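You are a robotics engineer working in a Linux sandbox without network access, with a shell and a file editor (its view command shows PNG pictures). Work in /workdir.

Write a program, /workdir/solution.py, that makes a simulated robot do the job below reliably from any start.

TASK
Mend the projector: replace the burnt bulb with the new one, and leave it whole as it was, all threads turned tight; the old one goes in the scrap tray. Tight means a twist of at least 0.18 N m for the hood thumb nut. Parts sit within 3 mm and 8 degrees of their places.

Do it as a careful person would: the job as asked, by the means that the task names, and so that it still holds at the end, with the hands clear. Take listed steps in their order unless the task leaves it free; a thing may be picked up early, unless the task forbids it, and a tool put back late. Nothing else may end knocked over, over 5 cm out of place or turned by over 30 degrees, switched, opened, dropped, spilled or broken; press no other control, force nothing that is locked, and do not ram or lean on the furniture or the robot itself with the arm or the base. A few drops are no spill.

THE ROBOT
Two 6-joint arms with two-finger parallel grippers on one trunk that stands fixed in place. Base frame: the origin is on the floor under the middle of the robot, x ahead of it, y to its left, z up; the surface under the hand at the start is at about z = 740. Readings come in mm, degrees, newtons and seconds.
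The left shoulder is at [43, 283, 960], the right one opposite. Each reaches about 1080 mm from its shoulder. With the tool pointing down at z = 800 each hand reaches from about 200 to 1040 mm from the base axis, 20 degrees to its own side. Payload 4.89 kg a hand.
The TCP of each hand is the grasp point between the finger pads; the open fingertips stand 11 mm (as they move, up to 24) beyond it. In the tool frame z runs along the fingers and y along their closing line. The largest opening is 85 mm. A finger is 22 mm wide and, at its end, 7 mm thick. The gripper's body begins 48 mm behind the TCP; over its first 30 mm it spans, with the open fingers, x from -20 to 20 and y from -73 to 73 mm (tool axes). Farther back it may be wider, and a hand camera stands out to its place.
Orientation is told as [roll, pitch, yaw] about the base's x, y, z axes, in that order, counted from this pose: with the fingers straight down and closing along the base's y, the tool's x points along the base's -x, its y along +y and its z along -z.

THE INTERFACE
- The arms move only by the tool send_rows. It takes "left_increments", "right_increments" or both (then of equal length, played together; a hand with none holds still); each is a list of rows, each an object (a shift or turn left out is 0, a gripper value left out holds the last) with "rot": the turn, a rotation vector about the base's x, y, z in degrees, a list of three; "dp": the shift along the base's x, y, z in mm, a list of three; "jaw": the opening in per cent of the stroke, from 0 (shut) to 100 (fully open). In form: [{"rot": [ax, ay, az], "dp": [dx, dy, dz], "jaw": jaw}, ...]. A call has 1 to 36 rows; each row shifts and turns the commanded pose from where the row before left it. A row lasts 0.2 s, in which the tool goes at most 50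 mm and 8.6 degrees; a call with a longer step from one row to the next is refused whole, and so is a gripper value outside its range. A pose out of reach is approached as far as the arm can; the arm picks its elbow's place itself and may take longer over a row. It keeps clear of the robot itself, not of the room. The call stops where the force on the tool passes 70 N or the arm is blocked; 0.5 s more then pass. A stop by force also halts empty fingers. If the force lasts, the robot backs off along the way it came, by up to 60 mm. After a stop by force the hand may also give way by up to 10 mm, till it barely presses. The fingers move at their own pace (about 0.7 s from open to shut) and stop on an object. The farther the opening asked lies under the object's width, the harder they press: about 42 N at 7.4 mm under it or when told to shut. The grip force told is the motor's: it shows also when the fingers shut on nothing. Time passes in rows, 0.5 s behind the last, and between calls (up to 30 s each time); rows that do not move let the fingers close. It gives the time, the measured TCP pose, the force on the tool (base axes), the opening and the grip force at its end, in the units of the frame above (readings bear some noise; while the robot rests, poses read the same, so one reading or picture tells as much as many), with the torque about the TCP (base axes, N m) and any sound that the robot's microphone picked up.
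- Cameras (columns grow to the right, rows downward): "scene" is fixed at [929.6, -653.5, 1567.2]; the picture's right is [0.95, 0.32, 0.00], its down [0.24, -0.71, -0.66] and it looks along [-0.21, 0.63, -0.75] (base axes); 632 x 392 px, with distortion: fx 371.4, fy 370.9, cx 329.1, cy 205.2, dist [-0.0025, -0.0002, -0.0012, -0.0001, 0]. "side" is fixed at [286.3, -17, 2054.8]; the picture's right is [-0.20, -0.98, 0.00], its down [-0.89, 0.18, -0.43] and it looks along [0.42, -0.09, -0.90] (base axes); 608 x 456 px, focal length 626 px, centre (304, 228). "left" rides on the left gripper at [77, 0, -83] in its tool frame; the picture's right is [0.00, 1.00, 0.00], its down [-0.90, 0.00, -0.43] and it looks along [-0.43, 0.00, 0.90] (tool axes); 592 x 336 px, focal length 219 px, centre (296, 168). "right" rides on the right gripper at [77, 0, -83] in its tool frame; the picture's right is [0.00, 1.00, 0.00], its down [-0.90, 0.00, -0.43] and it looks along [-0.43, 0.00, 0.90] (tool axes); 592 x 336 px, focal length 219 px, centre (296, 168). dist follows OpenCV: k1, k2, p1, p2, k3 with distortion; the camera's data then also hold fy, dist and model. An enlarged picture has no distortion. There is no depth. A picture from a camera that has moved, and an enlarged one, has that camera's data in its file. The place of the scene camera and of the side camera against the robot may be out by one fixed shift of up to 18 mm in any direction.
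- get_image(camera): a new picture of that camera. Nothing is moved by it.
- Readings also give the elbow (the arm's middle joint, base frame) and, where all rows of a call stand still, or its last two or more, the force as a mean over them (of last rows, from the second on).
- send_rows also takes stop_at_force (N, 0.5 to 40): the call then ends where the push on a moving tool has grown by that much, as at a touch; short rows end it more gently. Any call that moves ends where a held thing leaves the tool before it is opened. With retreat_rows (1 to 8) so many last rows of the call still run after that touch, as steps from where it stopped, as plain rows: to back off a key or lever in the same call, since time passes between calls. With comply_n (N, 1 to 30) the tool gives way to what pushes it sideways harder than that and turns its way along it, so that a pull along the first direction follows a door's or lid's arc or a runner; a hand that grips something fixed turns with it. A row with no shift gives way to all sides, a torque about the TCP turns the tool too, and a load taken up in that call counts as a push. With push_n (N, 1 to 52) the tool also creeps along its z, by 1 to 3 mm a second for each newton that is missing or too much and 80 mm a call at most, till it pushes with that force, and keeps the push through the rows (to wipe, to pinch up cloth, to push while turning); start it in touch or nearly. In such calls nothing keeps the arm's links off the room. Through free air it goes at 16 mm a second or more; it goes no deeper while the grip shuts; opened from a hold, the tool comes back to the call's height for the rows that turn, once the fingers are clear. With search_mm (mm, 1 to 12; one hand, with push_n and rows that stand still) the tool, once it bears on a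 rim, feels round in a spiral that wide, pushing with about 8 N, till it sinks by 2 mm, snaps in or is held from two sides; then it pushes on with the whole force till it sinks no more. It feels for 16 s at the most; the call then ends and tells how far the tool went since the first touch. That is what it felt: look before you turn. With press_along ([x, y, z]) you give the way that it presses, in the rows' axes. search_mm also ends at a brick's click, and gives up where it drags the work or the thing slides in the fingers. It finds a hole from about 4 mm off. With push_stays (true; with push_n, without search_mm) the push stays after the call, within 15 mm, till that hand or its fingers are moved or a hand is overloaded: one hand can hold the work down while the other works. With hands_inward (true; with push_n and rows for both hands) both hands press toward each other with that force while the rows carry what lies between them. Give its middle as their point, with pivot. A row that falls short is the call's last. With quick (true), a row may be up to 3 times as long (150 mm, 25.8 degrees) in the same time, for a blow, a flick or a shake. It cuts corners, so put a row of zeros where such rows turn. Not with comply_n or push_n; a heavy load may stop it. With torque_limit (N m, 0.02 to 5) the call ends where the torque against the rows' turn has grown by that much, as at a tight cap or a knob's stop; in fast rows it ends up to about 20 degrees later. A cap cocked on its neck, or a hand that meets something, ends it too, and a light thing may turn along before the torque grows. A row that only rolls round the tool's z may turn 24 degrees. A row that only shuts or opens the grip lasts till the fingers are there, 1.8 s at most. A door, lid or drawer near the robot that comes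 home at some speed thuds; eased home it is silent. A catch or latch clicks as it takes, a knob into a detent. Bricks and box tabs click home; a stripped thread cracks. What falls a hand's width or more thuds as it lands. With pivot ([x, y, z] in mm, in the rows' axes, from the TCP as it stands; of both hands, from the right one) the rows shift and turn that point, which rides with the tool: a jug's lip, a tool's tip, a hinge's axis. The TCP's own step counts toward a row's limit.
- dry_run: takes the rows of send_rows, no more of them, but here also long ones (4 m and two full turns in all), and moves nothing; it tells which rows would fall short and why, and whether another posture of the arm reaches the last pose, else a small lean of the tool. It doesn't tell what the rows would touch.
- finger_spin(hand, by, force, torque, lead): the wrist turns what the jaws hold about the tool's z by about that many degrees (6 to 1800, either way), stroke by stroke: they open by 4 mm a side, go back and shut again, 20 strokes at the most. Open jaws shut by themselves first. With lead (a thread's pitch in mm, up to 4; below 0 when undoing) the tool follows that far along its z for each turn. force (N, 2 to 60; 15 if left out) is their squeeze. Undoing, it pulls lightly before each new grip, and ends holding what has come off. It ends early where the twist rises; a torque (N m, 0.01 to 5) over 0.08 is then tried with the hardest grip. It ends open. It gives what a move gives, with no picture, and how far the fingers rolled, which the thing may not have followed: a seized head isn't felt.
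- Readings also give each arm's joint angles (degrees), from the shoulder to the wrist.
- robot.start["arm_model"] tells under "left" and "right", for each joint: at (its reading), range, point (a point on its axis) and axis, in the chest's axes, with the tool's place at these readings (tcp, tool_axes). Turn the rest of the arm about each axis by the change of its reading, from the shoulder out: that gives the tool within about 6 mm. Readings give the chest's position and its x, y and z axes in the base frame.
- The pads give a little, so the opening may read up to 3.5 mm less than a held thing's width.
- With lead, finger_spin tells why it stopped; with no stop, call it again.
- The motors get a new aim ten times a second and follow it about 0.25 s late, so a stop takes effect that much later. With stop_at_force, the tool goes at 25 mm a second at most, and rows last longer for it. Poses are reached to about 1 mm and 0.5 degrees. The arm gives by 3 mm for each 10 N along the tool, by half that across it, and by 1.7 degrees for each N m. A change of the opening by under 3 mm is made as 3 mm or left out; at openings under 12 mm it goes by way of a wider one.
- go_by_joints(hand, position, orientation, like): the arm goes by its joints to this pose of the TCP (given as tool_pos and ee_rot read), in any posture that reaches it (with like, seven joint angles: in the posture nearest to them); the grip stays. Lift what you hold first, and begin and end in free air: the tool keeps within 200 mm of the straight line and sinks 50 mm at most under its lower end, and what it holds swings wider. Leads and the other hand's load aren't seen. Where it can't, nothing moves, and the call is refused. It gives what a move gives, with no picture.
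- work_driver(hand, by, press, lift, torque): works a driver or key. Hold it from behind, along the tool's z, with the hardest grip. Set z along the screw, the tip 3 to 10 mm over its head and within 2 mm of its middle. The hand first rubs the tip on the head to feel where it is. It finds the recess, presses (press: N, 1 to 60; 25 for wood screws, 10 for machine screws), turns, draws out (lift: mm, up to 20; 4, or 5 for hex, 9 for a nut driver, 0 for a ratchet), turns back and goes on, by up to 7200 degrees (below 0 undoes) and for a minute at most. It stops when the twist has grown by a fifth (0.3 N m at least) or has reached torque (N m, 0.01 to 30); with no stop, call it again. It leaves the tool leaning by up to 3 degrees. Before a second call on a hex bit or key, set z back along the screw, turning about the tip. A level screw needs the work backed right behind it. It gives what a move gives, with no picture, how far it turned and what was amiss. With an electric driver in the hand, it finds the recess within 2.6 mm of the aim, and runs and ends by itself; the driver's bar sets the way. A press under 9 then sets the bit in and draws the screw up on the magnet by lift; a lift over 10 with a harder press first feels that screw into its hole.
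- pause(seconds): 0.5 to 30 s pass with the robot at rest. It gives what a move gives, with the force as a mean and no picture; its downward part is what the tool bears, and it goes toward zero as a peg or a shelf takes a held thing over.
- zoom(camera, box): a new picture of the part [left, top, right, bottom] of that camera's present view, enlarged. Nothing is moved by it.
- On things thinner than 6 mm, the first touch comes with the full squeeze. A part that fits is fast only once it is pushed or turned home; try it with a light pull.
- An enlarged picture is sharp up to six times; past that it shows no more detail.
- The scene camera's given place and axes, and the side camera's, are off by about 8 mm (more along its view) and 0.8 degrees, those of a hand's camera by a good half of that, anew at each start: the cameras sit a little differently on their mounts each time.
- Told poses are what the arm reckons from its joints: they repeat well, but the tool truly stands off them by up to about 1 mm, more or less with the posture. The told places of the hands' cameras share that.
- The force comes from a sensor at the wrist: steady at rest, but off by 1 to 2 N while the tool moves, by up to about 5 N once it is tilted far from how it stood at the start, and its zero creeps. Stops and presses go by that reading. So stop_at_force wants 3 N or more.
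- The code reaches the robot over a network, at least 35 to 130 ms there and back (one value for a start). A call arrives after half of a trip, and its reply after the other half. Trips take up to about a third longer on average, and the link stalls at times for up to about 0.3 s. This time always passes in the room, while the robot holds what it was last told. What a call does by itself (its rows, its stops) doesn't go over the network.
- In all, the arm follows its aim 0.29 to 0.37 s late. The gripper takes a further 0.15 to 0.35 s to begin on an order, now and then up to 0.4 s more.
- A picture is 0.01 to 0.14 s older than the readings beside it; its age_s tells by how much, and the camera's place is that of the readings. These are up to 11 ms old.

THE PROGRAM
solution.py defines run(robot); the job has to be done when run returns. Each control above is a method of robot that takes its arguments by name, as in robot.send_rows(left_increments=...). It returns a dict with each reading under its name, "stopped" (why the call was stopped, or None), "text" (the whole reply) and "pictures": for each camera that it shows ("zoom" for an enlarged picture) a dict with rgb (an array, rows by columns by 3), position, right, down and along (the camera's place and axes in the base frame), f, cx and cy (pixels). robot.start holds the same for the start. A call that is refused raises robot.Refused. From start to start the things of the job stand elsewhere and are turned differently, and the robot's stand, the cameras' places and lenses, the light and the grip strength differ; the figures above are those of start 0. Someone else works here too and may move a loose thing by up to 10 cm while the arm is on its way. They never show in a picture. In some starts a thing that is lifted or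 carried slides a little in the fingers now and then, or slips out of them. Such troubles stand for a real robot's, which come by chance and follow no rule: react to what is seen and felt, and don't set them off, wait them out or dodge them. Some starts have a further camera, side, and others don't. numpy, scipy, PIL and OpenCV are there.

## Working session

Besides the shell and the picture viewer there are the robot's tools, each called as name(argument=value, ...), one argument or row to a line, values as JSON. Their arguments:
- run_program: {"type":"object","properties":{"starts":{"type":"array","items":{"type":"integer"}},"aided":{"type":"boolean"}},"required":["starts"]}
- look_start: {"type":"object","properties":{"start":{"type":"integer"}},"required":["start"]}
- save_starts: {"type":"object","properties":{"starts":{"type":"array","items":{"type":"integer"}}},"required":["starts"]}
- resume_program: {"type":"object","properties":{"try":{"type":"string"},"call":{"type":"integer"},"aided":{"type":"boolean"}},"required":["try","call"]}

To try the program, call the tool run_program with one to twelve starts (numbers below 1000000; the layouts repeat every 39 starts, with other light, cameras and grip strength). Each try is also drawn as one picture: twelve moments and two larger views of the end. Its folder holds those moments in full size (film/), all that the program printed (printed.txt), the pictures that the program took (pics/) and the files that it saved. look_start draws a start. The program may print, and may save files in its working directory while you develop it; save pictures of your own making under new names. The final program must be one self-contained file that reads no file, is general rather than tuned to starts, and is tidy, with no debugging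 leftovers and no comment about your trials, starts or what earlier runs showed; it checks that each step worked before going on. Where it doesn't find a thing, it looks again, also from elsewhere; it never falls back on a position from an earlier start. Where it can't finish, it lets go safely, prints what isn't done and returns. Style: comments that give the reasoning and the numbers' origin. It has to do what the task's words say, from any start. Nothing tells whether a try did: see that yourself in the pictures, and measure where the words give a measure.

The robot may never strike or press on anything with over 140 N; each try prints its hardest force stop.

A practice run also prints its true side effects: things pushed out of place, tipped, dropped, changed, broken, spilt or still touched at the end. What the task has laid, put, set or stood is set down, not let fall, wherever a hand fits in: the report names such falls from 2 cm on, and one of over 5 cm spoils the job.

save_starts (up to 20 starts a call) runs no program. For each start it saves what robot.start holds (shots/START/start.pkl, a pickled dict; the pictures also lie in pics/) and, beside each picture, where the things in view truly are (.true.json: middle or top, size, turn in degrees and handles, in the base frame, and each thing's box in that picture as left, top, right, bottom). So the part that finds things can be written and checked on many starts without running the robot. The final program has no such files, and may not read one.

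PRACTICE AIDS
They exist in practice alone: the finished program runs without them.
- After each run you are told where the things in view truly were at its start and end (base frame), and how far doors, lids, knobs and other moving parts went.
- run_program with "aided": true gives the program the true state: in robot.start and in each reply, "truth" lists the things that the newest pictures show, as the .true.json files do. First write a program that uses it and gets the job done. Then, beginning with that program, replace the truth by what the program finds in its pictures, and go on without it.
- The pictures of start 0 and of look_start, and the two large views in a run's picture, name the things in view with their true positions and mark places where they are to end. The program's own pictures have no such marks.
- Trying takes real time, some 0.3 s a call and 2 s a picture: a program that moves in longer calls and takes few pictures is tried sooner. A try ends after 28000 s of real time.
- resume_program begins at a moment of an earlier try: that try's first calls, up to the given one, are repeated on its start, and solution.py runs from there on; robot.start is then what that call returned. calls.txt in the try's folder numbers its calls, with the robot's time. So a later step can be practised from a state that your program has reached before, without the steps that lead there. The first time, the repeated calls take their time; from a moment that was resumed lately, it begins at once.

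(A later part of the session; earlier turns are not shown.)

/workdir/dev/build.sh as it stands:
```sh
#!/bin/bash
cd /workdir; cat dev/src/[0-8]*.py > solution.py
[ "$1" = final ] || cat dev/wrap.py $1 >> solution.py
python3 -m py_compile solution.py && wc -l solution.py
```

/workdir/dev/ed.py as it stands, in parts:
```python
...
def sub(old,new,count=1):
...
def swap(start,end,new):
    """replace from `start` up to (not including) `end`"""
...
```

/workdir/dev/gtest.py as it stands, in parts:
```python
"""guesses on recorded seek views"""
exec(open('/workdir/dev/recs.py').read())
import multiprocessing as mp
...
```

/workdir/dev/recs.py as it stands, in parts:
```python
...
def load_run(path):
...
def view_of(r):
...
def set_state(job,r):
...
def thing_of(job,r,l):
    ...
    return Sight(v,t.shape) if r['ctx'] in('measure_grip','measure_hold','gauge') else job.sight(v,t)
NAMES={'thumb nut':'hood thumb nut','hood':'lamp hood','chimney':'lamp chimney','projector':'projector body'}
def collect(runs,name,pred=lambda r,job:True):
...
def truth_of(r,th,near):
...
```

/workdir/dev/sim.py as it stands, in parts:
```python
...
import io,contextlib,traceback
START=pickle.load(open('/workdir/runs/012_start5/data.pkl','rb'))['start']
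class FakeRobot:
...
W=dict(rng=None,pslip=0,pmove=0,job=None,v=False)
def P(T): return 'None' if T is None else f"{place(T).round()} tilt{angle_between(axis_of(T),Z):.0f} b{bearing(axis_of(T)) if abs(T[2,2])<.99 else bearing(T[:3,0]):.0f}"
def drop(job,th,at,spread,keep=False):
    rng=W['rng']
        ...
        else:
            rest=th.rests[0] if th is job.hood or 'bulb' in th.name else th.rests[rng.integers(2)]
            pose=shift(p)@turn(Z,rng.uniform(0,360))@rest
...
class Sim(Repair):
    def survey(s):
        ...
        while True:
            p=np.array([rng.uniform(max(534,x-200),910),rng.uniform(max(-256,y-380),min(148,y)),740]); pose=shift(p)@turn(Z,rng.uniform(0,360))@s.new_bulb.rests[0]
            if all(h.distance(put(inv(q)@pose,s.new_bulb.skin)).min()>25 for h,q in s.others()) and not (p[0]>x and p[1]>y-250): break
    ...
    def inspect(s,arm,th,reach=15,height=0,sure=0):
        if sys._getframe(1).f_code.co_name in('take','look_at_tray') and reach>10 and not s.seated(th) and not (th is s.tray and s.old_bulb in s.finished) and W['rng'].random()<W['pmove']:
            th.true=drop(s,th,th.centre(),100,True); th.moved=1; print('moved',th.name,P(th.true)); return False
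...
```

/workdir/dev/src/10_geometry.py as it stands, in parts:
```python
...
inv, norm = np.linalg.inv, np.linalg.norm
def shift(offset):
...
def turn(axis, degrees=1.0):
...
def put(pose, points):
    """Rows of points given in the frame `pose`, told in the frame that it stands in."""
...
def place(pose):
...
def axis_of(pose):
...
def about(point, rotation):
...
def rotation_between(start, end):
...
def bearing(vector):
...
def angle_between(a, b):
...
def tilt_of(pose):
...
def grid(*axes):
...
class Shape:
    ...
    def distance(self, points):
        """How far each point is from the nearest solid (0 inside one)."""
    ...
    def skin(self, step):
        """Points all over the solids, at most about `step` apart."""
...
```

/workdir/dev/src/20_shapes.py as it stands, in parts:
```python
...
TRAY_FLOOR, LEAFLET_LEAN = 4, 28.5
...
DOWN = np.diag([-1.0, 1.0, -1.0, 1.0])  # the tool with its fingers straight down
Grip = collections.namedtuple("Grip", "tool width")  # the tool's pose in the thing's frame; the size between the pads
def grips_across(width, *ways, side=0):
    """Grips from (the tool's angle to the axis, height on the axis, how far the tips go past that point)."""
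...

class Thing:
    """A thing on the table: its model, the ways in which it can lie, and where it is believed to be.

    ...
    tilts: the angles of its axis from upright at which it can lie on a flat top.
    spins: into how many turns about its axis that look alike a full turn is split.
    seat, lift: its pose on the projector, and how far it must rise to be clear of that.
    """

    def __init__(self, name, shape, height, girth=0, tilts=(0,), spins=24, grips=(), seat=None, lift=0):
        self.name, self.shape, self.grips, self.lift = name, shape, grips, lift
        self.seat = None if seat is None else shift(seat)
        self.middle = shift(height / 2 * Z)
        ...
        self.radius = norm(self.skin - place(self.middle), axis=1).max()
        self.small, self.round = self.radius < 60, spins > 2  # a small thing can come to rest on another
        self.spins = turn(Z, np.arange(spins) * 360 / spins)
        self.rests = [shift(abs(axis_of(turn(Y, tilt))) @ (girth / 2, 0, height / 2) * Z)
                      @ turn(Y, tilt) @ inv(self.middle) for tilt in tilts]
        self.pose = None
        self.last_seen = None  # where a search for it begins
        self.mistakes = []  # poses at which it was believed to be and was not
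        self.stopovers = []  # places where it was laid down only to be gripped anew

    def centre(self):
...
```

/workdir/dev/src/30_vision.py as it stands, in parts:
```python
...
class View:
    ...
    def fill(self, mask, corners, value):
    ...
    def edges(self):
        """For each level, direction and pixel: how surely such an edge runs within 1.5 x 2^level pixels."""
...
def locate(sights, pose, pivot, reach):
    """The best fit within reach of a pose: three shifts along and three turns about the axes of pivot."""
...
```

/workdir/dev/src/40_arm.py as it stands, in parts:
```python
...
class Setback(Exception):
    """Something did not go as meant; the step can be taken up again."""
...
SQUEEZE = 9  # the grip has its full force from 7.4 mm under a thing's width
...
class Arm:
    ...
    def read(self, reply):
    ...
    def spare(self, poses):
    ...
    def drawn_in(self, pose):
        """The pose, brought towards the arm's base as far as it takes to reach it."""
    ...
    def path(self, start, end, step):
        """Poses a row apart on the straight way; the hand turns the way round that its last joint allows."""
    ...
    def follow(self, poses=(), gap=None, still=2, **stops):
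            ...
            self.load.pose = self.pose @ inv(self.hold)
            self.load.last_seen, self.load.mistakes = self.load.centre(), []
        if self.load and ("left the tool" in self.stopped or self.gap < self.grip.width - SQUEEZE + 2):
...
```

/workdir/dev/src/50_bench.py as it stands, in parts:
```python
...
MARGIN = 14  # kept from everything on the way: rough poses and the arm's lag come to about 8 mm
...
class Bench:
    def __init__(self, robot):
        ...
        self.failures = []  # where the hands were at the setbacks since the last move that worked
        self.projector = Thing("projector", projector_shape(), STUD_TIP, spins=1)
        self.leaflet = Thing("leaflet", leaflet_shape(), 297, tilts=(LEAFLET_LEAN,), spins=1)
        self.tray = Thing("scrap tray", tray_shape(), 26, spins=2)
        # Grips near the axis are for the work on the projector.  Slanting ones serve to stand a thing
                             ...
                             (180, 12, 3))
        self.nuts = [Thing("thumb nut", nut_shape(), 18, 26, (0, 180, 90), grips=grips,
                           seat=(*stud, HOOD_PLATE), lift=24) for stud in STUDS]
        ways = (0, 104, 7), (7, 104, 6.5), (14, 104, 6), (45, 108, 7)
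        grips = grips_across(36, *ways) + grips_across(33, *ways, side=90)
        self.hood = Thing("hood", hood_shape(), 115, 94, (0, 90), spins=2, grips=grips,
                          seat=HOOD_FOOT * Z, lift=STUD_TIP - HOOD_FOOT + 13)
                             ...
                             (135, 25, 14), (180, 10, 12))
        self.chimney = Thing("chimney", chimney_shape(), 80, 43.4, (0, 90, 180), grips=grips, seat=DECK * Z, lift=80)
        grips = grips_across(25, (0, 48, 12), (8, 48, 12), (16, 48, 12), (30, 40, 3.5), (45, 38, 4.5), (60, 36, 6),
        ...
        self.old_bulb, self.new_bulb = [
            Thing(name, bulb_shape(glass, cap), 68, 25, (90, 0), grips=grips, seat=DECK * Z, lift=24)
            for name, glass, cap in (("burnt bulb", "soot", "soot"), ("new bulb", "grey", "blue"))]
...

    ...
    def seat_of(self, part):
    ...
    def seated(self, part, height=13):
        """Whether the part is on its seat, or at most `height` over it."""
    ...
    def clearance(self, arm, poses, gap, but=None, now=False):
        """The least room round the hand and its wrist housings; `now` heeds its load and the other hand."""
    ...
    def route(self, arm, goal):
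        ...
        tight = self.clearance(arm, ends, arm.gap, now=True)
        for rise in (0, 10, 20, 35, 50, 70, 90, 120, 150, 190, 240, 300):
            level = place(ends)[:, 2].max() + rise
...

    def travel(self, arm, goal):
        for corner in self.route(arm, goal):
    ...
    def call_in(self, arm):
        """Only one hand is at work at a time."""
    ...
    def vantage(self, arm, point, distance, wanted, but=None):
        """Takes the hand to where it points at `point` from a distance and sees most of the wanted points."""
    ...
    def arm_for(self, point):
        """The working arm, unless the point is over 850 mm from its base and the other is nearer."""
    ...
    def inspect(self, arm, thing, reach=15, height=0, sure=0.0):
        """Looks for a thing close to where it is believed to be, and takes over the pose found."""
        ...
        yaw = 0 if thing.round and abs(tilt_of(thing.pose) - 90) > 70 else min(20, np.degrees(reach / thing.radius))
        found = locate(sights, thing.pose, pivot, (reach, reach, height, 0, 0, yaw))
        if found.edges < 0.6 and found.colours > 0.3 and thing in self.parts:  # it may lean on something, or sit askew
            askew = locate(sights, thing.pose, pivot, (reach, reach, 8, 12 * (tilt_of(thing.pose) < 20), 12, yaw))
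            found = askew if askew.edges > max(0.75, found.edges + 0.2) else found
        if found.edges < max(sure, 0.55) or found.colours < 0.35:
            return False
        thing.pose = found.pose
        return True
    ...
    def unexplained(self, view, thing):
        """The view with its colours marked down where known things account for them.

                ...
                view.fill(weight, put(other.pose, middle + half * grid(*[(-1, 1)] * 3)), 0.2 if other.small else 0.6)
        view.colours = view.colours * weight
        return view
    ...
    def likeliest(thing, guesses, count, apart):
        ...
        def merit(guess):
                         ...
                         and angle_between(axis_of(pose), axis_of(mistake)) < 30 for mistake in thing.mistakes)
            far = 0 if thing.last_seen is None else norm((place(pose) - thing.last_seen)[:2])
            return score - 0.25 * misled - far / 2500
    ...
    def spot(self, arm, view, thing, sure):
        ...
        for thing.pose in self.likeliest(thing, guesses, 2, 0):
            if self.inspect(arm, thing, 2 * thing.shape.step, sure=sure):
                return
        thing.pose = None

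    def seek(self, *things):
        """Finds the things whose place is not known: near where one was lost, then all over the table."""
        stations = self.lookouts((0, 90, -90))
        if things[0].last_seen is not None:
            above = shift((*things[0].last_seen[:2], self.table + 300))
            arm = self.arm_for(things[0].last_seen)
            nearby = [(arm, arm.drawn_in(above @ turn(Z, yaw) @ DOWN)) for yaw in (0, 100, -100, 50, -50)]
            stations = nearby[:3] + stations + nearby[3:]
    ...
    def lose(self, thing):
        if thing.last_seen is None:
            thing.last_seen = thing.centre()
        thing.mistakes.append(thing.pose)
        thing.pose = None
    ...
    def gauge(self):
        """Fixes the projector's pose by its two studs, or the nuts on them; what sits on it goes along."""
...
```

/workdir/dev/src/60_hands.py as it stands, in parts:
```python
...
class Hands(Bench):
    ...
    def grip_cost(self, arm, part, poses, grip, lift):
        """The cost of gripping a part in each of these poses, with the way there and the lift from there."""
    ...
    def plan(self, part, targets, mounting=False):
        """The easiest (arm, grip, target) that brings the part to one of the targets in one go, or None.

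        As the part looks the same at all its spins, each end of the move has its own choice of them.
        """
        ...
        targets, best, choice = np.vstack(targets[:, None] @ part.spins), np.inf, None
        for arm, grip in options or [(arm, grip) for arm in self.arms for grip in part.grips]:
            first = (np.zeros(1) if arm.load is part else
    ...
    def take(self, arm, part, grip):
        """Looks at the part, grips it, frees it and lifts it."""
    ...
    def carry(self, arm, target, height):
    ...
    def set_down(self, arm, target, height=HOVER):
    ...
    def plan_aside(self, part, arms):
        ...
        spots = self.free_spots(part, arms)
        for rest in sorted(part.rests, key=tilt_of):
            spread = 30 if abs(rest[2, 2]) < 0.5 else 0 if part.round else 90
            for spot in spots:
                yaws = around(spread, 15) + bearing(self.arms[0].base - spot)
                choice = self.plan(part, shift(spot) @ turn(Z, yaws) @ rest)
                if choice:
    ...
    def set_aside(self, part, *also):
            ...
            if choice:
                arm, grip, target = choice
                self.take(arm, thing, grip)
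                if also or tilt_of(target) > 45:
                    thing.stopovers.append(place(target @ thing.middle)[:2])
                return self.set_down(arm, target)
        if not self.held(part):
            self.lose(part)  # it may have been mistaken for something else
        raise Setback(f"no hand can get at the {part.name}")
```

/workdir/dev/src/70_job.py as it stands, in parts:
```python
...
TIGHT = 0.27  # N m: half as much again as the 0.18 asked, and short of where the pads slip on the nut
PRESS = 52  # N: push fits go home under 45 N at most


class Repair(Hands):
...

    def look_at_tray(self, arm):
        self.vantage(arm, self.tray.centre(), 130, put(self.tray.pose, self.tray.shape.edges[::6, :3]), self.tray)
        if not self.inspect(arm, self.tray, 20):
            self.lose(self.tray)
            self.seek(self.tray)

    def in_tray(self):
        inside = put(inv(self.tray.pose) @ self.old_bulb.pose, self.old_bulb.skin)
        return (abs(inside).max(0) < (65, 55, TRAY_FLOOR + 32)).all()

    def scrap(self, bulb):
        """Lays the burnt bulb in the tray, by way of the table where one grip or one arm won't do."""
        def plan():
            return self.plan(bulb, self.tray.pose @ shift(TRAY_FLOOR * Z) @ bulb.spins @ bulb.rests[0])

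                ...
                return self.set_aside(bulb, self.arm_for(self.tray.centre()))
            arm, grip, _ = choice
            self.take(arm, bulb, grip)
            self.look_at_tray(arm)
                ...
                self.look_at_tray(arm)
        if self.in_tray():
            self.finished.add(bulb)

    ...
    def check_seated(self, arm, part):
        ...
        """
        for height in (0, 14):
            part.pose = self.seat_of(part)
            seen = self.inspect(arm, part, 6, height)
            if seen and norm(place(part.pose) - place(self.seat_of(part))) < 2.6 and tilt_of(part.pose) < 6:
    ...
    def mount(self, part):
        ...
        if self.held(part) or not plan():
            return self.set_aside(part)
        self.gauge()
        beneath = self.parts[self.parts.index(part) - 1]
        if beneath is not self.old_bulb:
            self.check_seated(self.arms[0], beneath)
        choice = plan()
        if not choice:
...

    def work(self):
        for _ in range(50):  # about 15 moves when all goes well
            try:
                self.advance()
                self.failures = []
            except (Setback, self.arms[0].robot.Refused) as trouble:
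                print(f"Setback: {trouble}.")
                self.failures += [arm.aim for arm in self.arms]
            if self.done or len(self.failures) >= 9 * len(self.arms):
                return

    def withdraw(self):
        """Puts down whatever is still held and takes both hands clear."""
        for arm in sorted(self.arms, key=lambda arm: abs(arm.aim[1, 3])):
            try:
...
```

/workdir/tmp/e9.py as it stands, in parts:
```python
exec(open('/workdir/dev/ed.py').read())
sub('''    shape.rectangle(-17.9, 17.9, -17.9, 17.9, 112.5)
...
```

```bash
cd /workdir && cat > tmp/e1.py <<'EOF'
exec(open('/workdir/dev/ed.py').read())
# 1 hood orientation
sub('''        grips = grips_across(36, *ways) + grips_across(33, *ways, side=90)
''','''        grips = [grip for side in (0, 90, 180, 270) for grip in grips_across(33 if side % 180 else 36, *ways, side=side)]
''')
swap('''        As the part looks the same at all its spins''','''        for arm, grip in options or''','''        A round part may end at any spin about its axis, so each end of the move has its own choice of them.
        """
        options = [(arm, Grip(arm.hold, arm.grip.width)) for arm in self.arms if arm.load is part]
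        if mounting or self.seated(part):
            options = options or [(self.arms[0], grip) for grip in part.grips if tilt_of(grip.tool @ DOWN) < 17]
        targets, best, choice = np.vstack(targets[:, None] @ part.spins), np.inf, None
''')
sub('''    spins: into how many turns about its axis that look alike a full turn is split.
''','''    rounded: whether it is the same all round its axis.
''')
sub('''tilts=(0,), spins=24, grips=(), seat=None, lift=0):
        self.name, self.shape, self.grips, self.lift = name, shape, grips, lift
''','''tilts=(0,), rounded=True, grips=(), seat=None, lift=0):
        self.name, self.shape, self.round, self.grips, self.lift = name, shape, rounded, grips, lift
''')
sub('''        self.small, self.round = self.radius < 60, spins > 2  # a small thing can come to rest on another
        self.spins = turn(Z, np.arange(spins) * 360 / spins)
''','''        self.small = self.radius < 60  # a small thing can come to rest on another
        self.spins = turn(Z, np.arange(0, 360, 15 if rounded else 360))
''')
sub('''        self.last_seen = None  # where a search for it begins
''','''        self.last_seen = None  # its pose when it was lost
''')
sub('STUD_TIP, spins=1)','STUD_TIP, rounded=False)')
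sub('tilts=(LEAFLET_LEAN,), spins=1)','tilts=(LEAFLET_LEAN,), rounded=False)')
sub('26, spins=2)','26, rounded=False)')
sub('(0, 90), spins=2, grips','(0, 90), rounded=False, grips')
sub('self.load.last_seen, self.load.mistakes = self.load.centre(), []','self.load.last_seen, self.load.mistakes = self.load.pose, []')
sub('norm((place(pose) - thing.last_seen)[:2])','norm(place(pose - thing.last_seen)[:2])')
sub('''            above = shift((*things[0].last_seen[:2], self.table + 300))
            arm = self.arm_for(things[0].last_seen)
''','''            above = shift((*place(things[0].last_seen)[:2], self.table + 300))
            arm = self.arm_for(place(above))
''')
sub('''            thing.last_seen = thing.centre()
''','''            thing.last_seen = thing.pose
''')
sub('''            if self.inspect(arm, thing, 2 * thing.shape.step, sure=sure):
                return
        thing.pose = None
''','''            if self.inspect(arm, thing, 2 * thing.shape.step, sure=sure):
                if thing is self.hood:  # its two ends look alike; it has made the smaller of the two turns
                    thing.pose = min(thing.pose @ turn(Z, (0, 180)),
                                     key=lambda pose: norm(rotation_between(pose, thing.last_seen)))
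                return
        thing.pose = None
''')
sub('''            spread = 30 if abs(rest[2, 2]) < 0.5 else 0 if part.round else 90
''','''            spread = 30 if abs(rest[2, 2]) < 0.5 else 0 if part.round else 180
''')
# 3 flipped
sub('''        found = locate(sights, thing.pose, pivot, (reach, reach, height, 0, 0, yaw))
''','''        found = locate(sights, thing.pose, pivot, (reach, reach, height, 0, 0, yaw))
        if found.edges < 0.85 and found.colours > 0.3 and len(thing.rests) > 2 and not self.seated(thing):
            # From straight above, a nut or the chimney looks much the same either way up.
            flipped = thing.pose @ about(place(thing.middle), turn(X, 180))
            flipped = locate(sights, flipped, pivot, (reach, reach, height, 0, 0, yaw))
            found = flipped if flipped.edges + flipped.colours > found.edges + found.colours + 0.12 else found
''')
sub('''        for height in (0, 14):
            part.pose = self.seat_of(part)
''','''        for height in (0, 7):
            part.pose = shift(height * Z) @ self.seat_of(part)
''')
# 4 weights
swap('''        """The view with its colours marked down where known''','''        view.colours = view.colours * weight''','''        """The view with its colours marked down beyond the table, and where known things account for them.

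        A large thing may have the sought one lying on it, so it is marked down less than a small one;
        the tray's red is like nothing else.
        """
        weight, view = np.full(view.covered.shape, 0.6, "f4"), copy.copy(view)
        view.fill(weight, self.cells[self.inland > 0], 1)
        for other in self.things:
            for middle, half, _ in other.shape.solids * (other.pose is not None and other not in (thing, self.tray)):
                view.fill(weight, put(other.pose, middle + half * grid(*[(-1, 1)] * 3)), 0.2 if other.small else 0.6)
''')
# 5 route
swap('''        for rise in (0, 10, 20, 35''','''    def travel(''','''        for margin, rise in grid((MARGIN, 8), (0, 10, 20, 35, 50, 70, 90, 120, 150, 190, 240, 300)):
            level = place(ends)[:, 2].max() + rise
            corners = [arm.aim, *[arm.drawn_in(shift((level - end[2, 3]) * Z) @ end) for end in ends], goal]
            poses = np.concatenate([arm.path(a, b, 12) for a, b in zip(corners, corners[1:])])
            # Where the way begins or ends in a tight place, it need only widen from there.
            need = (tight + 0.08 * norm(place(poses)[:, None, :2] - place(ends)[:, :2], axis=-1)).min(1)
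            if (arm.spare(poses) > -2).all() and (self.clearance(arm, poses, arm.gap, now=True)
                                                  > need.clip(max=margin) - 2).all():
                return corners[1:]
        self.failures.append(goal)
        raise Setback(f"the {arm.name} hand has no free way")

''')
swap('''    def work(self):''','''    def withdraw(''','''    def work(self):
        setbacks = 0  # in a row
        for _ in range(50):  # about 15 moves when all goes well
            try:
                self.advance()
                self.failures, setbacks = [], 0
            except (Setback, self.arms[0].robot.Refused) as trouble:
                print(f"Setback: {trouble}.")
                self.failures += [arm.aim for arm in self.arms]
                setbacks += 1
            if self.done or setbacks > 8:
                return

''')
# 2 scrap
swap('''    def look_at_tray(self, arm):''','''    def in_tray(''','''    def look_at_tray(self, arm):
        self.vantage(arm, self.tray.centre(), 130, put(self.tray.pose, self.tray.shape.edges[::6, :3]), self.tray)
        if not self.inspect(arm, self.tray, 20):
            self.lose(self.tray)
            self.seek(self.tray)

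    def glance_at_tray(self, arm):
        """Finds the tray from where the hand is, close over it, or else from a better place."""
        if not self.inspect(arm, self.tray, 20):
            self.look_at_tray(arm)

''')
swap('''            arm, grip, _ = choice
            self.take(arm, bulb, grip)''','''        if self.in_tray():
            self.finished''','''            arm, grip, target = choice
            self.take(arm, bulb, grip)
            self.carry(arm, target, OVER_TRAY)
            self.glance_at_tray(arm)
            choice = plan()
            if not choice:
                raise Setback("the tray needs another grip")
            self.call_in(arm)
            self.set_down(arm, choice[2], OVER_TRAY)
            self.glance_at_tray(arm)
''')
sub('''PRESS = 52  # N: push fits go home under 45 N at most
''','''PRESS = 52  # N: push fits go home under 45 N at most
OVER_TRAY = 38  # the bulb is brought in this high over the tray's floor, which is 16 mm over its rim
''')
EOF
python3 tmp/e1.py && grep -n "last_seen" dev/src/*.py dev/*.py
```

```text
dev/src/20_shapes.py:241:        self.last_seen = None  # its pose when it was lost
dev/src/40_arm.py:108:            self.load.last_seen, self.load.mistakes = self.load.pose, []
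dev/src/50_bench.py:262:        if thing.seat is not None and thing.last_seen is not None:
dev/src/50_bench.py:274:            far = 0 if thing.last_seen is None else norm(place(pose - thing.last_seen)[:2])
dev/src/50_bench.py:293:                                     key=lambda pose: norm(rotation_between(pose, thing.last_seen)))
dev/src/50_bench.py:300:        if things[0].last_seen is not None:
dev/src/50_bench.py:301:            above = shift((*place(things[0].last_seen)[:2], self.table + 300))
dev/src/50_bench.py:322:        if thing.last_seen is None:
dev/src/50_bench.py:323:            thing.last_seen = thing.pose
dev/gtest.py:13:            t.last_seen=place(r['hand']); t0=time.process_time(); g=sorted(j.guesses(v,t),key=lambda x:-x[0])[:5]
dev/sim.py:31:            th.pose,th.last_seen=None,place(self.pose); raise Setback(f'the {th.name} slipped to {P(th.true)}')
dev/sim.py:65:            arm=s.arm_for(t.last_seen); s.call_in(arm); s.travel(arm,arm.drawn_in(shift((*t.last_seen[:2],1040))@DOWN)); t.pose=t.true
```

```bash
cd /workdir && sed -i "s/t.last_seen=place(r\['hand'\])/t.last_seen=r['hand']/" dev/gtest.py && sed -i "s/th.pose,th.last_seen=None,place(self.pose)/th.pose,th.last_seen=None,th.pose/; s/arm=s.arm_for(t.last_seen)/arm=s.arm_for(place(t.last_seen))/; s/shift((\*t.last_seen\[:2\],1040))/shift((*place(t.last_seen)[:2],1040))/; s/in('take','look_at_tray')/in('take','look_at_tray','glance_at_tray')/" dev/sim.py
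cat > dev/itest.py <<'EOF'
"""re-runs inspect on recorded views of nuts and chimney whose first fit was under 0.85"""
exec(open('/workdir/dev/recs.py').read())
import multiprocessing as mp
class A:
    def __init__(s,v): s.v=v
    def view(s,*a): return s.v
def one(p):
    D,j=load_run(p); out=[]
    for r in D['rec']:
        if r['ctx']!='inspect' or r['thing'] not in('thumb nut','chimney') or not r['loc'] or r['loc'][0]['found'][1]>=.85 or len(out)>14: continue
        set_state(j,r); l=r['loc'][0]; t=thing_of(j,r,l); t.pose=l['pose']
        if j.seated(t): continue
        tr=truth_of(r,t,t.centre()); t0=tilt_of(t.pose)
        if tr is None or norm(tr['centre']-t.centre())>25: continue
        ok=j.inspect(A(view_of(r)),t,l['reach'][0],l['reach'][2])
        out.append((f"{p.split('/')[-1].replace('start','')}:{r['no']} {t.name} e{l['found'][1]:.2f} believed {t0:.0f} true {tr['tilt']} now {tilt_of(t.pose):.0f} {ok} err {norm(tr['centre']-t.centre()):.1f}",abs(t0-tr['tilt'])>20 or abs(tilt_of(t.pose)-tr['tilt'])>20 or angle_between(axis_of(t.pose),axis_of(l['pose']))>90))
    return out
R=sum(mp.Pool(2).map(one,sorted(glob.glob('/workdir/runs/'+sys.argv[1])),1),[])
print('\n'.join(a for a,b in R if b)); print(len(R),'tested')
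EOF
export OMP_NUM_THREADS=1; time python3 dev/itest.py '01[56]_*'; time python3 dev/gtest.py '016_start4[78]' 200 7
```

```text
016_44:383 chimney e0.64 believed 90 true 90 now 90 True err 6.3
016_44:390 chimney e0.82 believed 90 true 90 now 90 True err 0.8
016_44:393 chimney e0.82 believed 90 true 90 now 90 True err 0.6
016_44:405 chimney e0.62 believed 0 true 180 now 180 True err 1.2
016_45:574 thumb nut e0.73 believed 0 true 180 now 180 True err 0.3
016_45:577 thumb nut e0.65 believed 0 true 180 now 180 True err 0.3
016_55:106 thumb nut e0.52 believed 0 true 53 now 0 False err 2.9
016_55:107 thumb nut e0.57 believed 0 true 53 now 0 True err 2.9
016_55:112 thumb nut e0.71 believed 90 true 53 now 90 True err 1.7
016_55:113 thumb nut e0.74 believed 90 true 53 now 90 True err 1.7
016_55:118 thumb nut e0.59 believed 0 true 53 now 15 True err 7.1
016_55:122 thumb nut e0.53 believed 15 true 53 now 15 False err 7.1
016_55:130 thumb nut e0.52 believed 90 true 53 now 90 False err 2.3
016_55:131 thumb nut e0.57 believed 90 true 53 now 90 True err 2.4
016_55:136 thumb nut e0.76 believed 90 true 53 now 90 True err 1.6
016_55:137 thumb nut e0.73 believed 90 true 53 now 90 True err 1.7
016_55:142 thumb nut e0.50 believed 90 true 53 now 53 True err 2.1
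53 tested
016_47:219 chimney t0 1.45/4/t0 0.89/59/t0 0.89/59/t180 0.80/132/t180 4s
016_47:289 burnt bulb t90 1.38/2/t90 1.36/28/t0 1.18/35/t0 1.18/20/t90 1.15/10/t90 3s
016_47:296 burnt bulb t90 1.31/2/t90 1.14/27/t0 1.13/22/t0 0.98/376/t0 3s
016_47:303 burnt bulb t90 1.24/2/t90 1.20/61/t0 1.14/32/t0 1.11/19/t90 0.00/374/t0 2s
016_47:313 burnt bulb t90 1.18/3/t90 1.15/336/t0 1.04/13/t90 1.01/366/t0 0.97/375/t0 3s
016_47:321 burnt bulb t90 1.34/2/t90 1.31/7/t90 1.24/375/t0 1.01/78/t0 0.99/52/t0 3s
016_47:328 burnt bulb t90 1.02/1050/t0 0.98/1032/t0 0.98/1036/t90 0.98/1038/t90 0.96/1035/t90 3s
016_48:222 burnt bulb t0 1.23/839/t90 1.18/2/t0 1.16/830/t90 1.02/823/t90 0.94/55/t0 3s
016_48:250 burnt bulb t90 1.38/2/t90 1.19/25/t0 1.13/21/t0 1.05/9/t90 1.04/10/t90 3s
016_48:257 burnt bulb t90 1.43/2/t90 1.32/29/t0 1.18/32/t0 1.13/11/t90 0.88/435/t0 3s
016_48:262 burnt bulb t90 1.27/1/t90 1.07/22/t0 1.02/107/t0 0.00/435/t0 2s
real	0m59.372s
user	1m23.981s
sys	0m1.374s

real	0m21.441s
user	0m30.528s
sys	0m0.855s
```

```bash
cd /workdir && cat dev/hist.py; for f in $(grep -l "hood slipped" runs/*/log.txt); do r=$(echo $f | cut -d/ -f2 | sed 's/start//'); echo "$r $(grep -h 'DROP hood\|hood slipped' $f | tr '\n' ' ' | sed 's/Setback: the hood slipped out of the fingers./slip/g')"; python3 dev/hist.py $r 'lamp hood' 2>/dev/null | tr '\n' ' ' | cut -c1-520; echo; done; echo; for f in runs/0{0[89],1[0-5]}_*/log.txt; do grep -q DROP $f || grep -H "slipped" $f | sed 's/runs.//; s/.log.txt:##//; s/Setback: the//; s/slipped.*//'; done | tr '\n' ';'
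```

```text
"""hist.py run name"""
import pickle,sys
D=pickle.load(open('/workdir/runs/'+sys.argv[1].replace('_','_start')+'/data.pkl','rb')); last=None; n0=None
for r in D['rec']:
    c=[(t['centre'],t['tilt']) for t in r['truth'] if sys.argv[2] in t['name'] and 'centre' in t]
    if c and c!=last: print(f'(till {n0})',r['no'],r['ctx'],r['thing'],c); last=c
    if c: n0=r['no']
012_11 ## 311 slip ## 345 slip 
(till None) 3 survey None [([780.0, 52.0, 830.0], 0)] (till 107) 142 measure_grip thumb nut [([780.0, 52.0, 831.0], 0)] (till 158) 164 seek hood [([779.0, 53.0, 831.0], 0)] (till 173) 179 seek hood [([780.0, 52.0, 831.0], 0)] (till 189) 192 measure_grip hood [([780.0, 52.0, 950.0], 0)] (till 192) 195 measure_grip hood [([550.0, 210.0, 818.0], 0)] (till 195) 201 inspect hood [([550.0, 209.0, 797.0], 0)] 

013_11 ## 333 slip 
(till None) 3 survey None [([780.0, 52.0, 830.0], 0)] (till 114) 149 measure_grip thumb nut [([780.0, 52.0, 831.0], 0)] 

015_14 ## 661 slip 
(till None) 3 survey None [([730.0, 102.0, 830.0], 0)] (till 110) 145 measure_hold thumb nut [([730.0, 102.0, 831.0], 0)] (till 161) 164 measure_hold hood [([730.0, 102.0, 950.0], 0)] (till 164) 167 measure_hold hood [([520.0, 290.0, 818.0], 0)] (till 167) 173 inspect hood [([520.0, 290.0, 797.0], 0)] (till 362) 365 measure_hold hood [([520.0, 291.0, 818.0], 0)] (till 365) 370 seek hood [([508.0, 253.0, 797.0], 0)] (till 386) 389 measure_hold hood [([507.0, 253.0, 818.0], 0)] (till 389) 392 measure_hold hood [([730

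015_17 ## 336 slip 
(till None) 3 survey None [([880.0, 102.0, 830.0], 0)] (till 110) 145 measure_hold thumb nut [([880.0, 102.0, 831.0], 0)] (till 161) 168 seek hood [([881.0, 102.0, 831.0], 0)] (till 178) 184 inspect hood [([880.0, 102.0, 831.0], 0)] (till 196) 199 measure_hold hood [([880.0, 102.0, 951.0], 0)] (till 199) 202 measure_hold hood [([660.0, 400.0, 818.0], 0)] (till 202) 208 inspect hood [([660.0, 400.0, 797.0], 0)] (till 393) 396 measure_hold hood [([661.0, 400.0, 817.0], 0)] (till 396) 399 measure_hold hood [([879.0, 1

016_40 ## 345 DROP hood [880. 202. 865.] ## 352 slip 
(till None) 3 survey None [([880.0, 202.0, 830.0], 0)] (till 111) 146 measure_hold thumb nut [([880.0, 202.0, 831.0], 0)] (till 184) 187 measure_hold hood [([881.0, 202.0, 950.0], 0)] (till 187) 190 measure_hold hood [([701.0, 430.0, 815.0], 0)] (till 190) 196 inspect hood [([700.0, 430.0, 797.0], 0)] (till 363) 366 inspect hood [([730.0, 502.0, 797.0], 0)] (till 388) 391 measure_hold hood [([730.0, 501.0, 817.0], 0)] (till 391) 394 measure_hold hood [([880.0, 201.0, 943.0], 0)] (till 394) 401 inspect hood [([880.0

016_43 ## 324 DROP hood [881. 202. 920.] ## 331 slip 
(till None) 3 survey None [([880.0, 202.0, 830.0], 0)] (till 110) 145 measure_hold thumb nut [([880.0, 202.0, 831.0], 0)] (till 184) 187 measure_hold hood [([881.0, 202.0, 950.0], 0)] (till 187) 190 measure_hold hood [([650.0, 460.0, 814.0], 0)] (till 190) 196 inspect hood [([650.0, 460.0, 797.0], 0)] (till 422) 425 measure_hold hood [([650.0, 460.0, 818.0], 0)] (till 425) 428 measure_hold hood [([880.0, 202.0, 950.0], 0)] (till 428) 435 inspect hood [([880.0, 202.0, 831.0], 0)] (till 572) 606 inspect thumb nut [([

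016_44 ## 333 DROP hood [639. 319. 950.] ## 340 slip 
(till None) 3 survey None [([830.0, 102.0, 830.0], 0)] (till 110) 145 measure_hold thumb nut [([830.0, 102.0, 831.0], 0)] (till 161) 164 measure_hold hood [([830.0, 102.0, 950.0], 0)] (till 164) 172 seek hood [([898.0, 371.0, 797.0], 146)] 

016_45 ## 312 DROP hood [780. 252. 884.] ## 319 slip ## 844 slip 
(till None) 3 survey None [([780.0, 252.0, 830.0], 0)] (till 109) 144 measure_hold thumb nut [([780.0, 252.0, 831.0], 0)] (till 178) 181 measure_hold hood [([780.0, 252.0, 951.0], 0)] (till 181) 184 measure_hold hood [([570.0, 439.0, 817.0], 0)] (till 184) 190 inspect hood [([570.0, 440.0, 797.0], 0)] (till 446) 449 measure_hold hood [([570.0, 440.0, 817.0], 0)] (till 449) 455 seek hood [([588.0, 441.0, 797.0], 0)] (till 471) 474 measure_hold hood [([588.0, 441.0, 817.0], 0)] (till 474) 477 measure_hold hood [([781

016_55 ## 461 DROP hood [780. 252. 921.] ## 468 slip ## 503 DROP hood [780. 252. 880.] ## 510 slip 
(till None) 3 survey None [([780.0, 252.0, 830.0], 0)] (till 168) 203 measure_hold thumb nut [([780.0, 252.0, 831.0], 0)] (till 237) 246 seek hood [([780.0, 253.0, 831.0], 0)] (till 256) 259 measure_hold hood [([781.0, 253.0, 950.0], 0)] (till 259) 262 measure_hold hood [([570.0, 439.0, 817.0], 0)] (till 262) 268 inspect hood [([570.0, 440.0, 797.0], 0)] (till 454) 457 measure_hold hood [([570.0, 440.0, 817.0], 0)] (till 457) 460 measure_hold hood [([781.0, 252.0, 950.0], 0)] (till 460) 467 inspect hood [([781.0, 2

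016_58 ## 319 DROP hood [830. 203. 876.] ## 326 slip ## 363 DROP hood [831. 201. 920.] ## 370 slip 
(till None) 3 survey None [([830.0, 202.0, 830.0], 0)] (till 110) 145 measure_hold thumb nut [([830.0, 202.0, 831.0], 0)] (till 179) 188 seek hood [([830.0, 201.0, 831.0], 0)] (till 198) 201 measure_hold hood [([830.0, 201.0, 951.0], 0)] (till 201) 204 measure_hold hood [([611.0, 380.0, 818.0], 0)] (till 204) 210 inspect hood [([611.0, 380.0, 797.0], 0)] (till 470) 473 measure_hold hood [([611.0, 380.0, 817.0], 0)] (till 473) 476 measure_hold hood [([830.0, 202.0, 950.0], 0)] (till 476) 483 inspect hood [([830.0, 2


012_start11 311  hood ;012_start11 345  hood ;013_start1 827  thumb nut ;013_start11 333  hood ;013_start7 175  thumb nut ;015_start11 857  thumb nut ;015_start14 661  hood ;015_start17 336  hood ;015_start7 296  thumb nut ;
```

```bash
cd /workdir && cat > tmp/e2.py <<'EOF'
exec(open('/workdir/dev/ed.py').read())
swap('''class Thing:''','''        self.pose = None
        self.last_seen''','''def grips_on_walls():
    """Grips on the lower corners of the hood's walls, 3 mm thick, for when it has tumbled onto its vent."""
    return [Grip(turn(Z, end) @ shift((78, wall, 0)) @ turn(Y, 135) @ DOWN @ turn(Z, roll) @ shift(12 * Z), 3)
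            for end, wall, roll in grid((90, -90), (45.5, -45.5), (0, 180))]


class Thing:
    """A thing on the table: its model, the ways in which it can lie, and where it is believed to be.

    tilts, end_tilts: the turns about its y and about its x, from upright, at which it can lie on a flat top.
    rounded: whether it is the same all round its axis.
    seat, lift: its pose on the projector, and how far it must rise to be clear of that.
    """

    def __init__(self, name, shape, height, tilts=(0,), end_tilts=(), rounded=True, grips=(), seat=None, lift=0):
        self.name, self.shape, self.round, self.grips, self.lift = name, shape, rounded, grips, lift
        self.seat = None if seat is None else shift(seat)
        self.middle = shift(height / 2 * Z)
        self.skin = shape.skin(2 * shape.step)
        self.radius = norm(self.skin - place(self.middle), axis=1).max()
        self.small = self.radius < 60  # a small thing can come to rest on another
        self.spins = turn(Z, np.arange(0, 360, 15 if rounded else 360))
        extremes = np.vstack([self.skin, 0 * Z, height * Z])
        self.rests = [shift(-put(tipped, extremes)[:, 2].min() * Z) @ tipped
                      for tipped in [turn(Y, tilt) for tilt in tilts] + [turn(X, tilt) for tilt in end_tilts]]
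''')
sub('18, 26, (0, 180, 90), grips','18, (0, 90, 180, 53), grips')
sub('115, 94, (0, 90), rounded','115, (0, 90, 146, 180), (90, -90, 161), rounded')
sub('80, 43.4, (0, 90, 180)','80, (0, 90, 180)')
sub('68, 25, (90, 0)','68, (0, 90)')
sub('found.colours > 0.3 and len(thing.rests) > 2 and not self.seated(thing):','found.colours > 0.3 and thing in (*self.nuts, self.chimney) and not self.seated(thing):')
swap('''        for rest in sorted(part.rests, key=tilt_of):''','''            for spot in spots:''','''        for rest in (rest for rest in part.rests if round(tilt_of(rest)) in (0, 90)):
            spread = 180 if not part.round else 30 if tilt_of(rest) > 45 else 0
''')
EOF
python3 tmp/e2.py; export OMP_NUM_THREADS=1; python3 - <<'EOF'
exec(open('/workdir/dev/recs.py').read())
D,j=load_run('runs/016_start44')
for t in j.things: print(t.name,[(round(tilt_of(r)),round(place(r@t.middle)[2],1),place(r@t.middle)[:2].round().tolist()) for r in t.rests])
EOF
dev/lg 016_start44 300 333 a | tail -12
```

```text
projector [(0, np.float64(69.5), [0.0, 0.0])]
leaflet [(29, np.float64(130.6), [71.0, 0.0])]
scrap tray [(0, np.float64(13.0), [0.0, 0.0])]
burnt bulb [(0, np.float64(34.0), [0.0, 0.0]), (90, np.float64(12.5), [34.0, 0.0])]
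new bulb [(0, np.float64(34.0), [0.0, 0.0]), (90, np.float64(12.5), [34.0, 0.0])]
chimney [(0, np.float64(40.0), [0.0, 0.0]), (90, np.float64(21.7), [40.0, 0.0]), (180, np.float64(40.0), [0.0, 0.0])]
hood [(0, np.float64(57.5), [0.0, 0.0]), (90, np.float64(47.0), [58.0, 0.0]), (146, np.float64(56.3), [32.0, 0.0]), (180, np.float64(57.5), [0.0, 0.0]), (90, np.float64(78.0), [0.0, -58.0]), (90, np.float64(78.0), [0.0, 58.0]), (161, np.float64(59.6), [0.0, -19.0])]
thumb nut [(0, np.float64(9.0), [0.0, 0.0]), (90, np.float64(13.0), [9.0, 0.0]), (180, np.float64(9.0), [0.0, 0.0]), (53, np.float64(11.4), [7.0, 0.0])]
thumb nut [(0, np.float64(9.0), [0.0, 0.0]), (90, np.float64(13.0), [9.0, 0.0]), (180, np.float64(9.0), [0.0, 0.0]), (53, np.float64(11.4), [7.0, 0.0])]
 315 < inspect hood True [830. 101.8 772.8] tilt0 b-0 err [0. -0.2 -0.7] truetilt 0
 316 . 159 l 1 [829.8 101.7 976.7] [0.2 0.2 -0.3] F [-0.5 -0.5 -0.2] Tz -0.02 g 46.4 
 321 . 160 l 19 {'stop_at_force': 5} [830.1 101.7 893.2] [0.2 0.2 -0.3] F [-0.2 -0.7 0.1] Tz -0.01 g 46.4 
 321 locate 161 [4. 4. 0. 0. 0. 2.1] -> [0.3 -0.1 0. 0. 0. 0.] e0.85 c1.00
 321 < inspect hood True [830.3 101.6 772.8] tilt0 b-0 err [0.3 -0.4 -0.7] truetilt 0
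 324 . 162 l 3 [830. 101.7 893.3] [0.2 0.2 -0.3] F [-0.5 -0.7 0.2] Tz -0.07 g 36.1 
 330 . 163 l 26 {'stop_at_force': 15} [830.2 101.9 1012.7] [0.2 0.2 -0.3] F [-0.1 -0.5 -2.8] Tz -0.01 g 36.1 
 330 locate 164 [6. 1.4 9. 0. 0. 0.] -> [0.2 0.1 0. 0. 0. 0.] e0.77 c1.00
 330 < measure_hold hood None [830.3 102. 892.2] tilt0 b-0 err [0.3 0. -0.3] truetilt 0
 330 > set_down left [620. 340. 739.8] tilt0 b7
 333 . 165 l 10 [638.5 318.9 1013.3] [0.1 -0.1 5.9] F [0. -0.7 -2.2] Tz -0.02 g 36.1 
## 333 DROP hood [639. 319. 950.]
```

```bash
cd /workdir && cat > tmp/e3.py <<'EOF'
exec(open('/workdir/dev/ed.py').read())
swap('''        extremes = np.vstack([self.skin''','''        self.pose = None
        self.last_seen''','''        tipped = turn(np.vstack([np.outer(tilts, Y), np.outer(end_tilts, X)])) @ inv(self.middle)
        lowest = put(tipped, np.vstack([self.skin, 0 * Z, height * Z]))[..., 2].min(1)
        self.rests = shift(-np.outer(lowest, Z)) @ tipped
''')
sub('''            spread = 180 if not part.round else 30 if tilt_of(rest) > 45 else 0
''','''            spread = 30 if tilt_of(rest) > 45 else 0 if part.round else 180
''')
sub('''bearing(self.arms[0].base - spot)
''','''bearing(self.arms[0].base - spot) - bearing(axis_of(rest))
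''')
sub('bulb.spins @ bulb.rests[0]','bulb.spins @ bulb.rests[1]')
sub('''(90, -90, 161), rounded=False, grips=grips,
                          seat=''','''(90, -90, 161), rounded=False,
                          grips=grips + grips_on_walls(), seat=''')
EOF
python3 tmp/e3.py; sed -i "s/rest=th.rests\[0\] if th is job.hood or 'bulb' in th.name else th.rests\[rng.integers(2)\]/rest=th.rests[1] if 'bulb' in th.name else th.rests[rng.integers(len(th.rests))]/; s/s.new_bulb.rests\[0\]/s.new_bulb.rests[1]/" dev/sim.py
export OMP_NUM_THREADS=1; time python3 dev/gtest.py '016_start44' 170 8
```

```text
016_44:172 hood t146 1.59/2/t146 1.50/22/t146 1.49/13/t90 1.44/25/t90 1.44/69/t180 16s
016_44:178 hood t146 1.60/1/t146 1.42/20/t90 1.39/5/t146 1.38/11/t90 1.37/8/t180 14s
016_44:183 hood t146 1.60/2/t146 1.51/56/t161 1.50/22/t146 1.46/30/t90 1.44/25/t90 16s
016_44:203 chimney t90 1.51/7/t90 1.44/3/t90 1.38/3/t90 1.21/22/t180 1.05/21/t180 4s
016_44:302 new bulb t90 1.34/1/t90 1.03/4/t90 1.00/10/t90 0.86/30/t0 0.83/185/t0 4s
016_44:381 chimney t90 1.48/7/t90 1.42/3/t90 1.38/2/t90 1.21/22/t180 1.07/23/t180 4s
016_44:421 chimney t180 1.22/928/t90 1.04/3/t0 1.01/4/t180 0.96/17/t180 0.94/947/t90 4s
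016_44:427 chimney t180 1.05/4/t180 1.04/5/t0 0.98/360/t90 0.93/17/t180 0.84/386/t180 4s
real	1m9.536s
user	1m2.424s
sys	0m5.178s
```

```bash
cd /workdir && export OMP_NUM_THREADS=1; time python3 dev/sim.py 0 30 | cut -c1-250; time python3 dev/sim.py 100 180 0.1 0.05 | grep -v " ok .*" | cut -c1-270
```

```text
3 ok 12 880 52 tray [ 799. -347.] bulb [ 849. -221.] 141 | REACH -4 ['take', 'take', 'rise', 'move'] | short stroke 0.46 | short stroke 0.47
ok 30 of 30 takes [ 0  0 19  9  2] cpu 3.7
107 FAIL 12 730 202 tray [ 815. -135.] bulb [ 620. -106.] 15 | the thumb nut slipped to [851. 215. 758.] tilt180 b20. | no hand can get at the thumb nut.
114 FAIL 9 730 202 tray [ 847. -223.] bulb [ 594. -175.] -159 | back: the burnt bulb slipped to [542.  53. 752.] tilt90 b-127. | the new bulb slipped to [823. 158. 752.] tilt90 b28. | no hand can get at the new bulb.
116 FAIL 20 730 52 tray [ 819. -366.] bulb [ 653. -201.] -17 |  bulb [562. -79. 752.] tilt90 b37 | the new bulb is not where it was. | moved new bulb [ 400. -112.  740.] tilt0 b29 | no hand can get at the thumb nut.
128 FAIL 16 830 202 tray [ 702. -214.] bulb [874. -65.] -65 |  b-6. | the new bulb slipped to [830. 202. 772.] tilt0 b0. | the hood slipped to [830. 202. 773.] tilt0 b0. | no hand can get at the thumb nut.
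132 FAIL 10 730 202 tray [ 827. -269.] bulb [612. 144.] -145 | the thumb nut slipped to [644. 124. 746.] tilt53 b79. | no hand can get at the thumb nut.
140 FAIL 17 830 202 tray [ 846. -210.] bulb [ 691. -123.] -7 | e hood slipped to [661. 249. 818.] tilt90 b-9. | moved hood [721. 477. 818.] tilt90 b-173 | the hood is not where it was. | no hand can get at the hood.
155 FAIL 6 730 102 tray [ 748. -335.] bulb [ 599. -109.] 76 | the burnt bulb slipped to [ 699. -392.  752.] tilt90 b153. | no hand can get at the burnt bulb.
159 FAIL 12 880 252 tray [ 951. -132.] bulb [ 703. -104.] 58 | 52.] tilt90 b-176 | the new bulb is not where it was. | the new bulb slipped to [952. 215. 752.] tilt90 b17. | no hand can get at the new bulb.
163 FAIL 12 780 252 tray [ 748. -151.] bulb [607.  12.] -41 | the thumb nut slipped to [821. 402. 746.] tilt53 b-81. | no hand can get at the thumb nut.
ok 71 of 80 takes [ 1  0 11 10 14 10  9  4  7  4  3  1  2  0  1  0  0  0  1] cpu 5.1
real	0m59.761s
user	1m50.748s
sys	0m0.473s

real	3m38.362s
user	6m48.332s
sys	0m0.973s
```

```bash
cd /workdir && export OMP_NUM_THREADS=1; for s in 116 128 140; do python3 dev/sim.py $s $((s+1)) 0.1 0.05 v | grep -i "nut\|hood\|layout" | uniq | cut -c1-150 | tail -9; echo; done
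```

```text
Setback: the thumb nut slipped to [831. 159. 753.] tilt90 b-141.
take left thumb nut [706.  -2. 867.] tilt0 b0 grip 0 25.6
take left hood [730.  52. 773.] tilt0 b0 grip 0 36
Setback: the hood slipped to [730. 284. 844.] tilt146 b115.
take left hood [730. 284. 844.] tilt146 b115 grip 135 3
take right hood [694. 351. 818.] tilt90 b-159 grip 45 33
take left hood [590. 380. 740.] tilt0 b146 grip 0 33
take left thumb nut [570.   0. 740.] tilt0 b6 grip 0 25.6
Setback: no hand can get at the thumb nut.

take left thumb nut [806. 148. 867.] tilt0 b0 grip 0 25.6
Setback: the thumb nut slipped to [726. 137. 746.] tilt53 b-4.
take left hood [830. 202. 773.] tilt0 b0 grip 0 36
Setback: the hood slipped to [624. 317. 818.] tilt90 b48.
take left hood [624. 317. 818.] tilt90 b48 grip 45 33
take left hood [620. 390. 740.] tilt0 b102 grip 0 36
Setback: the hood slipped to [830. 202. 773.] tilt0 b0.
take left hood [830. 202. 773.] tilt0 b0 grip 0 33
Setback: no hand can get at the thumb nut.

take left hood [830. 202. 773.] tilt0 b0 grip 0 36
take left hood [620. 390. 740.] tilt0 b12 grip 0 36
Setback: the hood slipped to [661. 249. 818.] tilt90 b-9.
take left hood [661. 249. 818.] tilt90 b-9 grip 135 3
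take left hood [668. 359. 818.] tilt90 b147 grip 135 3
take right hood [684. 479. 818.] tilt90 b-161 grip 45 33
moved hood [721. 477. 818.] tilt90 b-173
Setback: the hood is not where it was.
Setback: no hand can get at the hood.
```

```bash
cd /workdir && export OMP_NUM_THREADS=1; cat > tmp/d2.py <<'EOF'
import sys; sys.argv=['x']
src=open('/workdir/dev/sim.py').read().split("if __name__")[0]; exec(src)
W['pslip'],W['pmove']=0.1,0.05
r=one(140); j=W['job']; h=j.hood; h.pose=h.true
print(P(h.pose),P(j.leaflet.pose),h.stopovers,j.free_spots(h,{j.arms[0]}))
for a in j.arms:
    print(a.name,[(round(tilt_of(g.tool@DOWN)),g.width,round(float(j.grip_cost(a,h,h.pose[None],g,20)[0]),1)) for g in h.grips if np.isfinite(j.grip_cost(a,h,h.pose[None],g,20)[0])])
print([(t.name,P(t.pose)) for t in j.parts])
EOF
python3 tmp/d2.py
```

```text
[721. 477. 818.] tilt90 b-173 [1013.  175.  740.] tilt29 b-7 [array([620., 390.]), array([630., 460.])] [array([670., 520., 740.]), array([620., 570., 740.]), array([730., 560., 740.]), array([680., 610., 740.]), array([800., 580., 740.]), array([750., 630., 740.])]
left []
right []
[('burnt bulb', '[ 879. -204.  756.] tilt90 b-171'), ('new bulb', '[830. 202. 772.] tilt0 b0'), ('chimney', '[830. 202. 772.] tilt0 b0'), ('hood', '[721. 477. 818.] tilt90 b-173'), ('thumb nut', '[562. 144. 746.] tilt53 b54'), ('thumb nut', '[809. 370. 753.] tilt90 b33')]
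```

```bash
cd /workdir && cat > tmp/e4.py <<'EOF'
exec(open('/workdir/dev/ed.py').read())
sub('''        for rest in (rest for rest in part.rests if round(tilt_of(rest)) in (0, 90)):
            spread = 30 if tilt_of(rest) > 45 else 0 if part.round else 180
''','''        for rest in part.rests:
            spread = 30 if abs(rest[2, 2]) < 0.9 else 0 if part.round else 180
''')
sub('115, (0, 90, 146, 180), (90, -90, 161), rounded','115, (0, 90), (90, -90, 161, 180), rounded') if 0 else None
sub('''            return self.set_aside(part)
        self.gauge()
''','''            return self.set_aside(part)
        for nut in self.nuts * (part is self.hood):  # one that has rolled up to the projector would be hemmed in
            if self.projector.shape.distance(put(inv(self.projector.pose), nut.centre()[None])) < 70:
                return self.set_aside(nut)
        self.gauge()
''')
sub('''        self.rests = shift(-np.outer(lowest, Z)) @ tipped
''','''        self.rests = shift(-np.outer(lowest, Z)) @ tipped
''')
EOF
python3 tmp/e4.py; sed -n '/def plan_aside/,/return None/p' dev/src/60_hands.py
```

```text
    def plan_aside(self, part, arms):
        """A plan to stand a part on the table for these arms, or to get it a step nearer to that.

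        A grip at 45 degrees to the axis allows a quarter turn.  What cannot be stood up at once is laid
        with its top towards the working arm, from where it can be; or at least brought closer.
        """
        spots = self.free_spots(part, arms)
        for rest in part.rests:
            spread = 30 if abs(rest[2, 2]) < 0.9 else 0 if part.round else 180
            for spot in spots:
                yaws = around(spread, 15) + bearing(self.arms[0].base - spot) - bearing(axis_of(rest))
                choice = self.plan(part, shift(spot) @ turn(Z, yaws) @ rest)
                if choice:
                    return choice
        return None
```

```bash
cd /workdir && cat > tmp/e5.py <<'EOF'
exec(open('/workdir/dev/ed.py').read())
sub('''        for rest in part.rests:
            spread =''','''        for rest in sorted(part.rests, key=lambda rest: (tilt_of(rest) > 1, abs(rest[2, 2]))):
            spread =''')
sub('''from where it can be; or at least brought closer.''','''from where it can be; or at least brought into the open.''')
EOF
python3 tmp/e5.py; cat > dev/drop2.py <<'EOF'
def hook(S,L):
    """my own test of the recovery: the hood is let go on the level part of its high carry, other parts anywhere"""
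    f=Arm.follow; st={}
    def follow(self,poses=(),gap=None,still=2,**k):
        rng=st.setdefault('rng',np.random.default_rng(int(abs(self.pose[:3,3].sum()*1000))+SEED))
        if self.load and len(poses)>2 and st.get('n',0)<4:
            for i,p in enumerate(poses[:-1]):
                th=self.load; old=th.pose; th.pose=p@inv(self.hold); low=put(th.pose,th.skin)[:,2].min(); ok=low>752 and not S['job'].seated(th,16); th.pose=old
                rate=RATE.get(th.name,.02)
                if th.name=='hood': rate=(not st.get('h'))*(low>870 and norm(place(poses[-1]-poses[0])[:2])>100)/(len(poses)-1-i)
                if ok and rng.random()<rate:
                    st['h']=st.get('h') or th.name=='hood'
                    f(self,poses[:i+1],None,0,**k); st['n']=st.get('n',0)+1; print(f'DROP {th.name} {th.centre().round()}')
                    f(self,(),self.grip.width+3,0); f(self,(),self.grip.width-SQUEEZE); return f(self,poses[i+1:],None,still,**k)
        return f(self,poses,gap,still,**k)
    Arm.follow=follow
SEED=1
RATE={'thumb nut':.012,'chimney':.015}
EOF
dev/build.sh dev/drop2.py
```

```text
1798 solution.py
```

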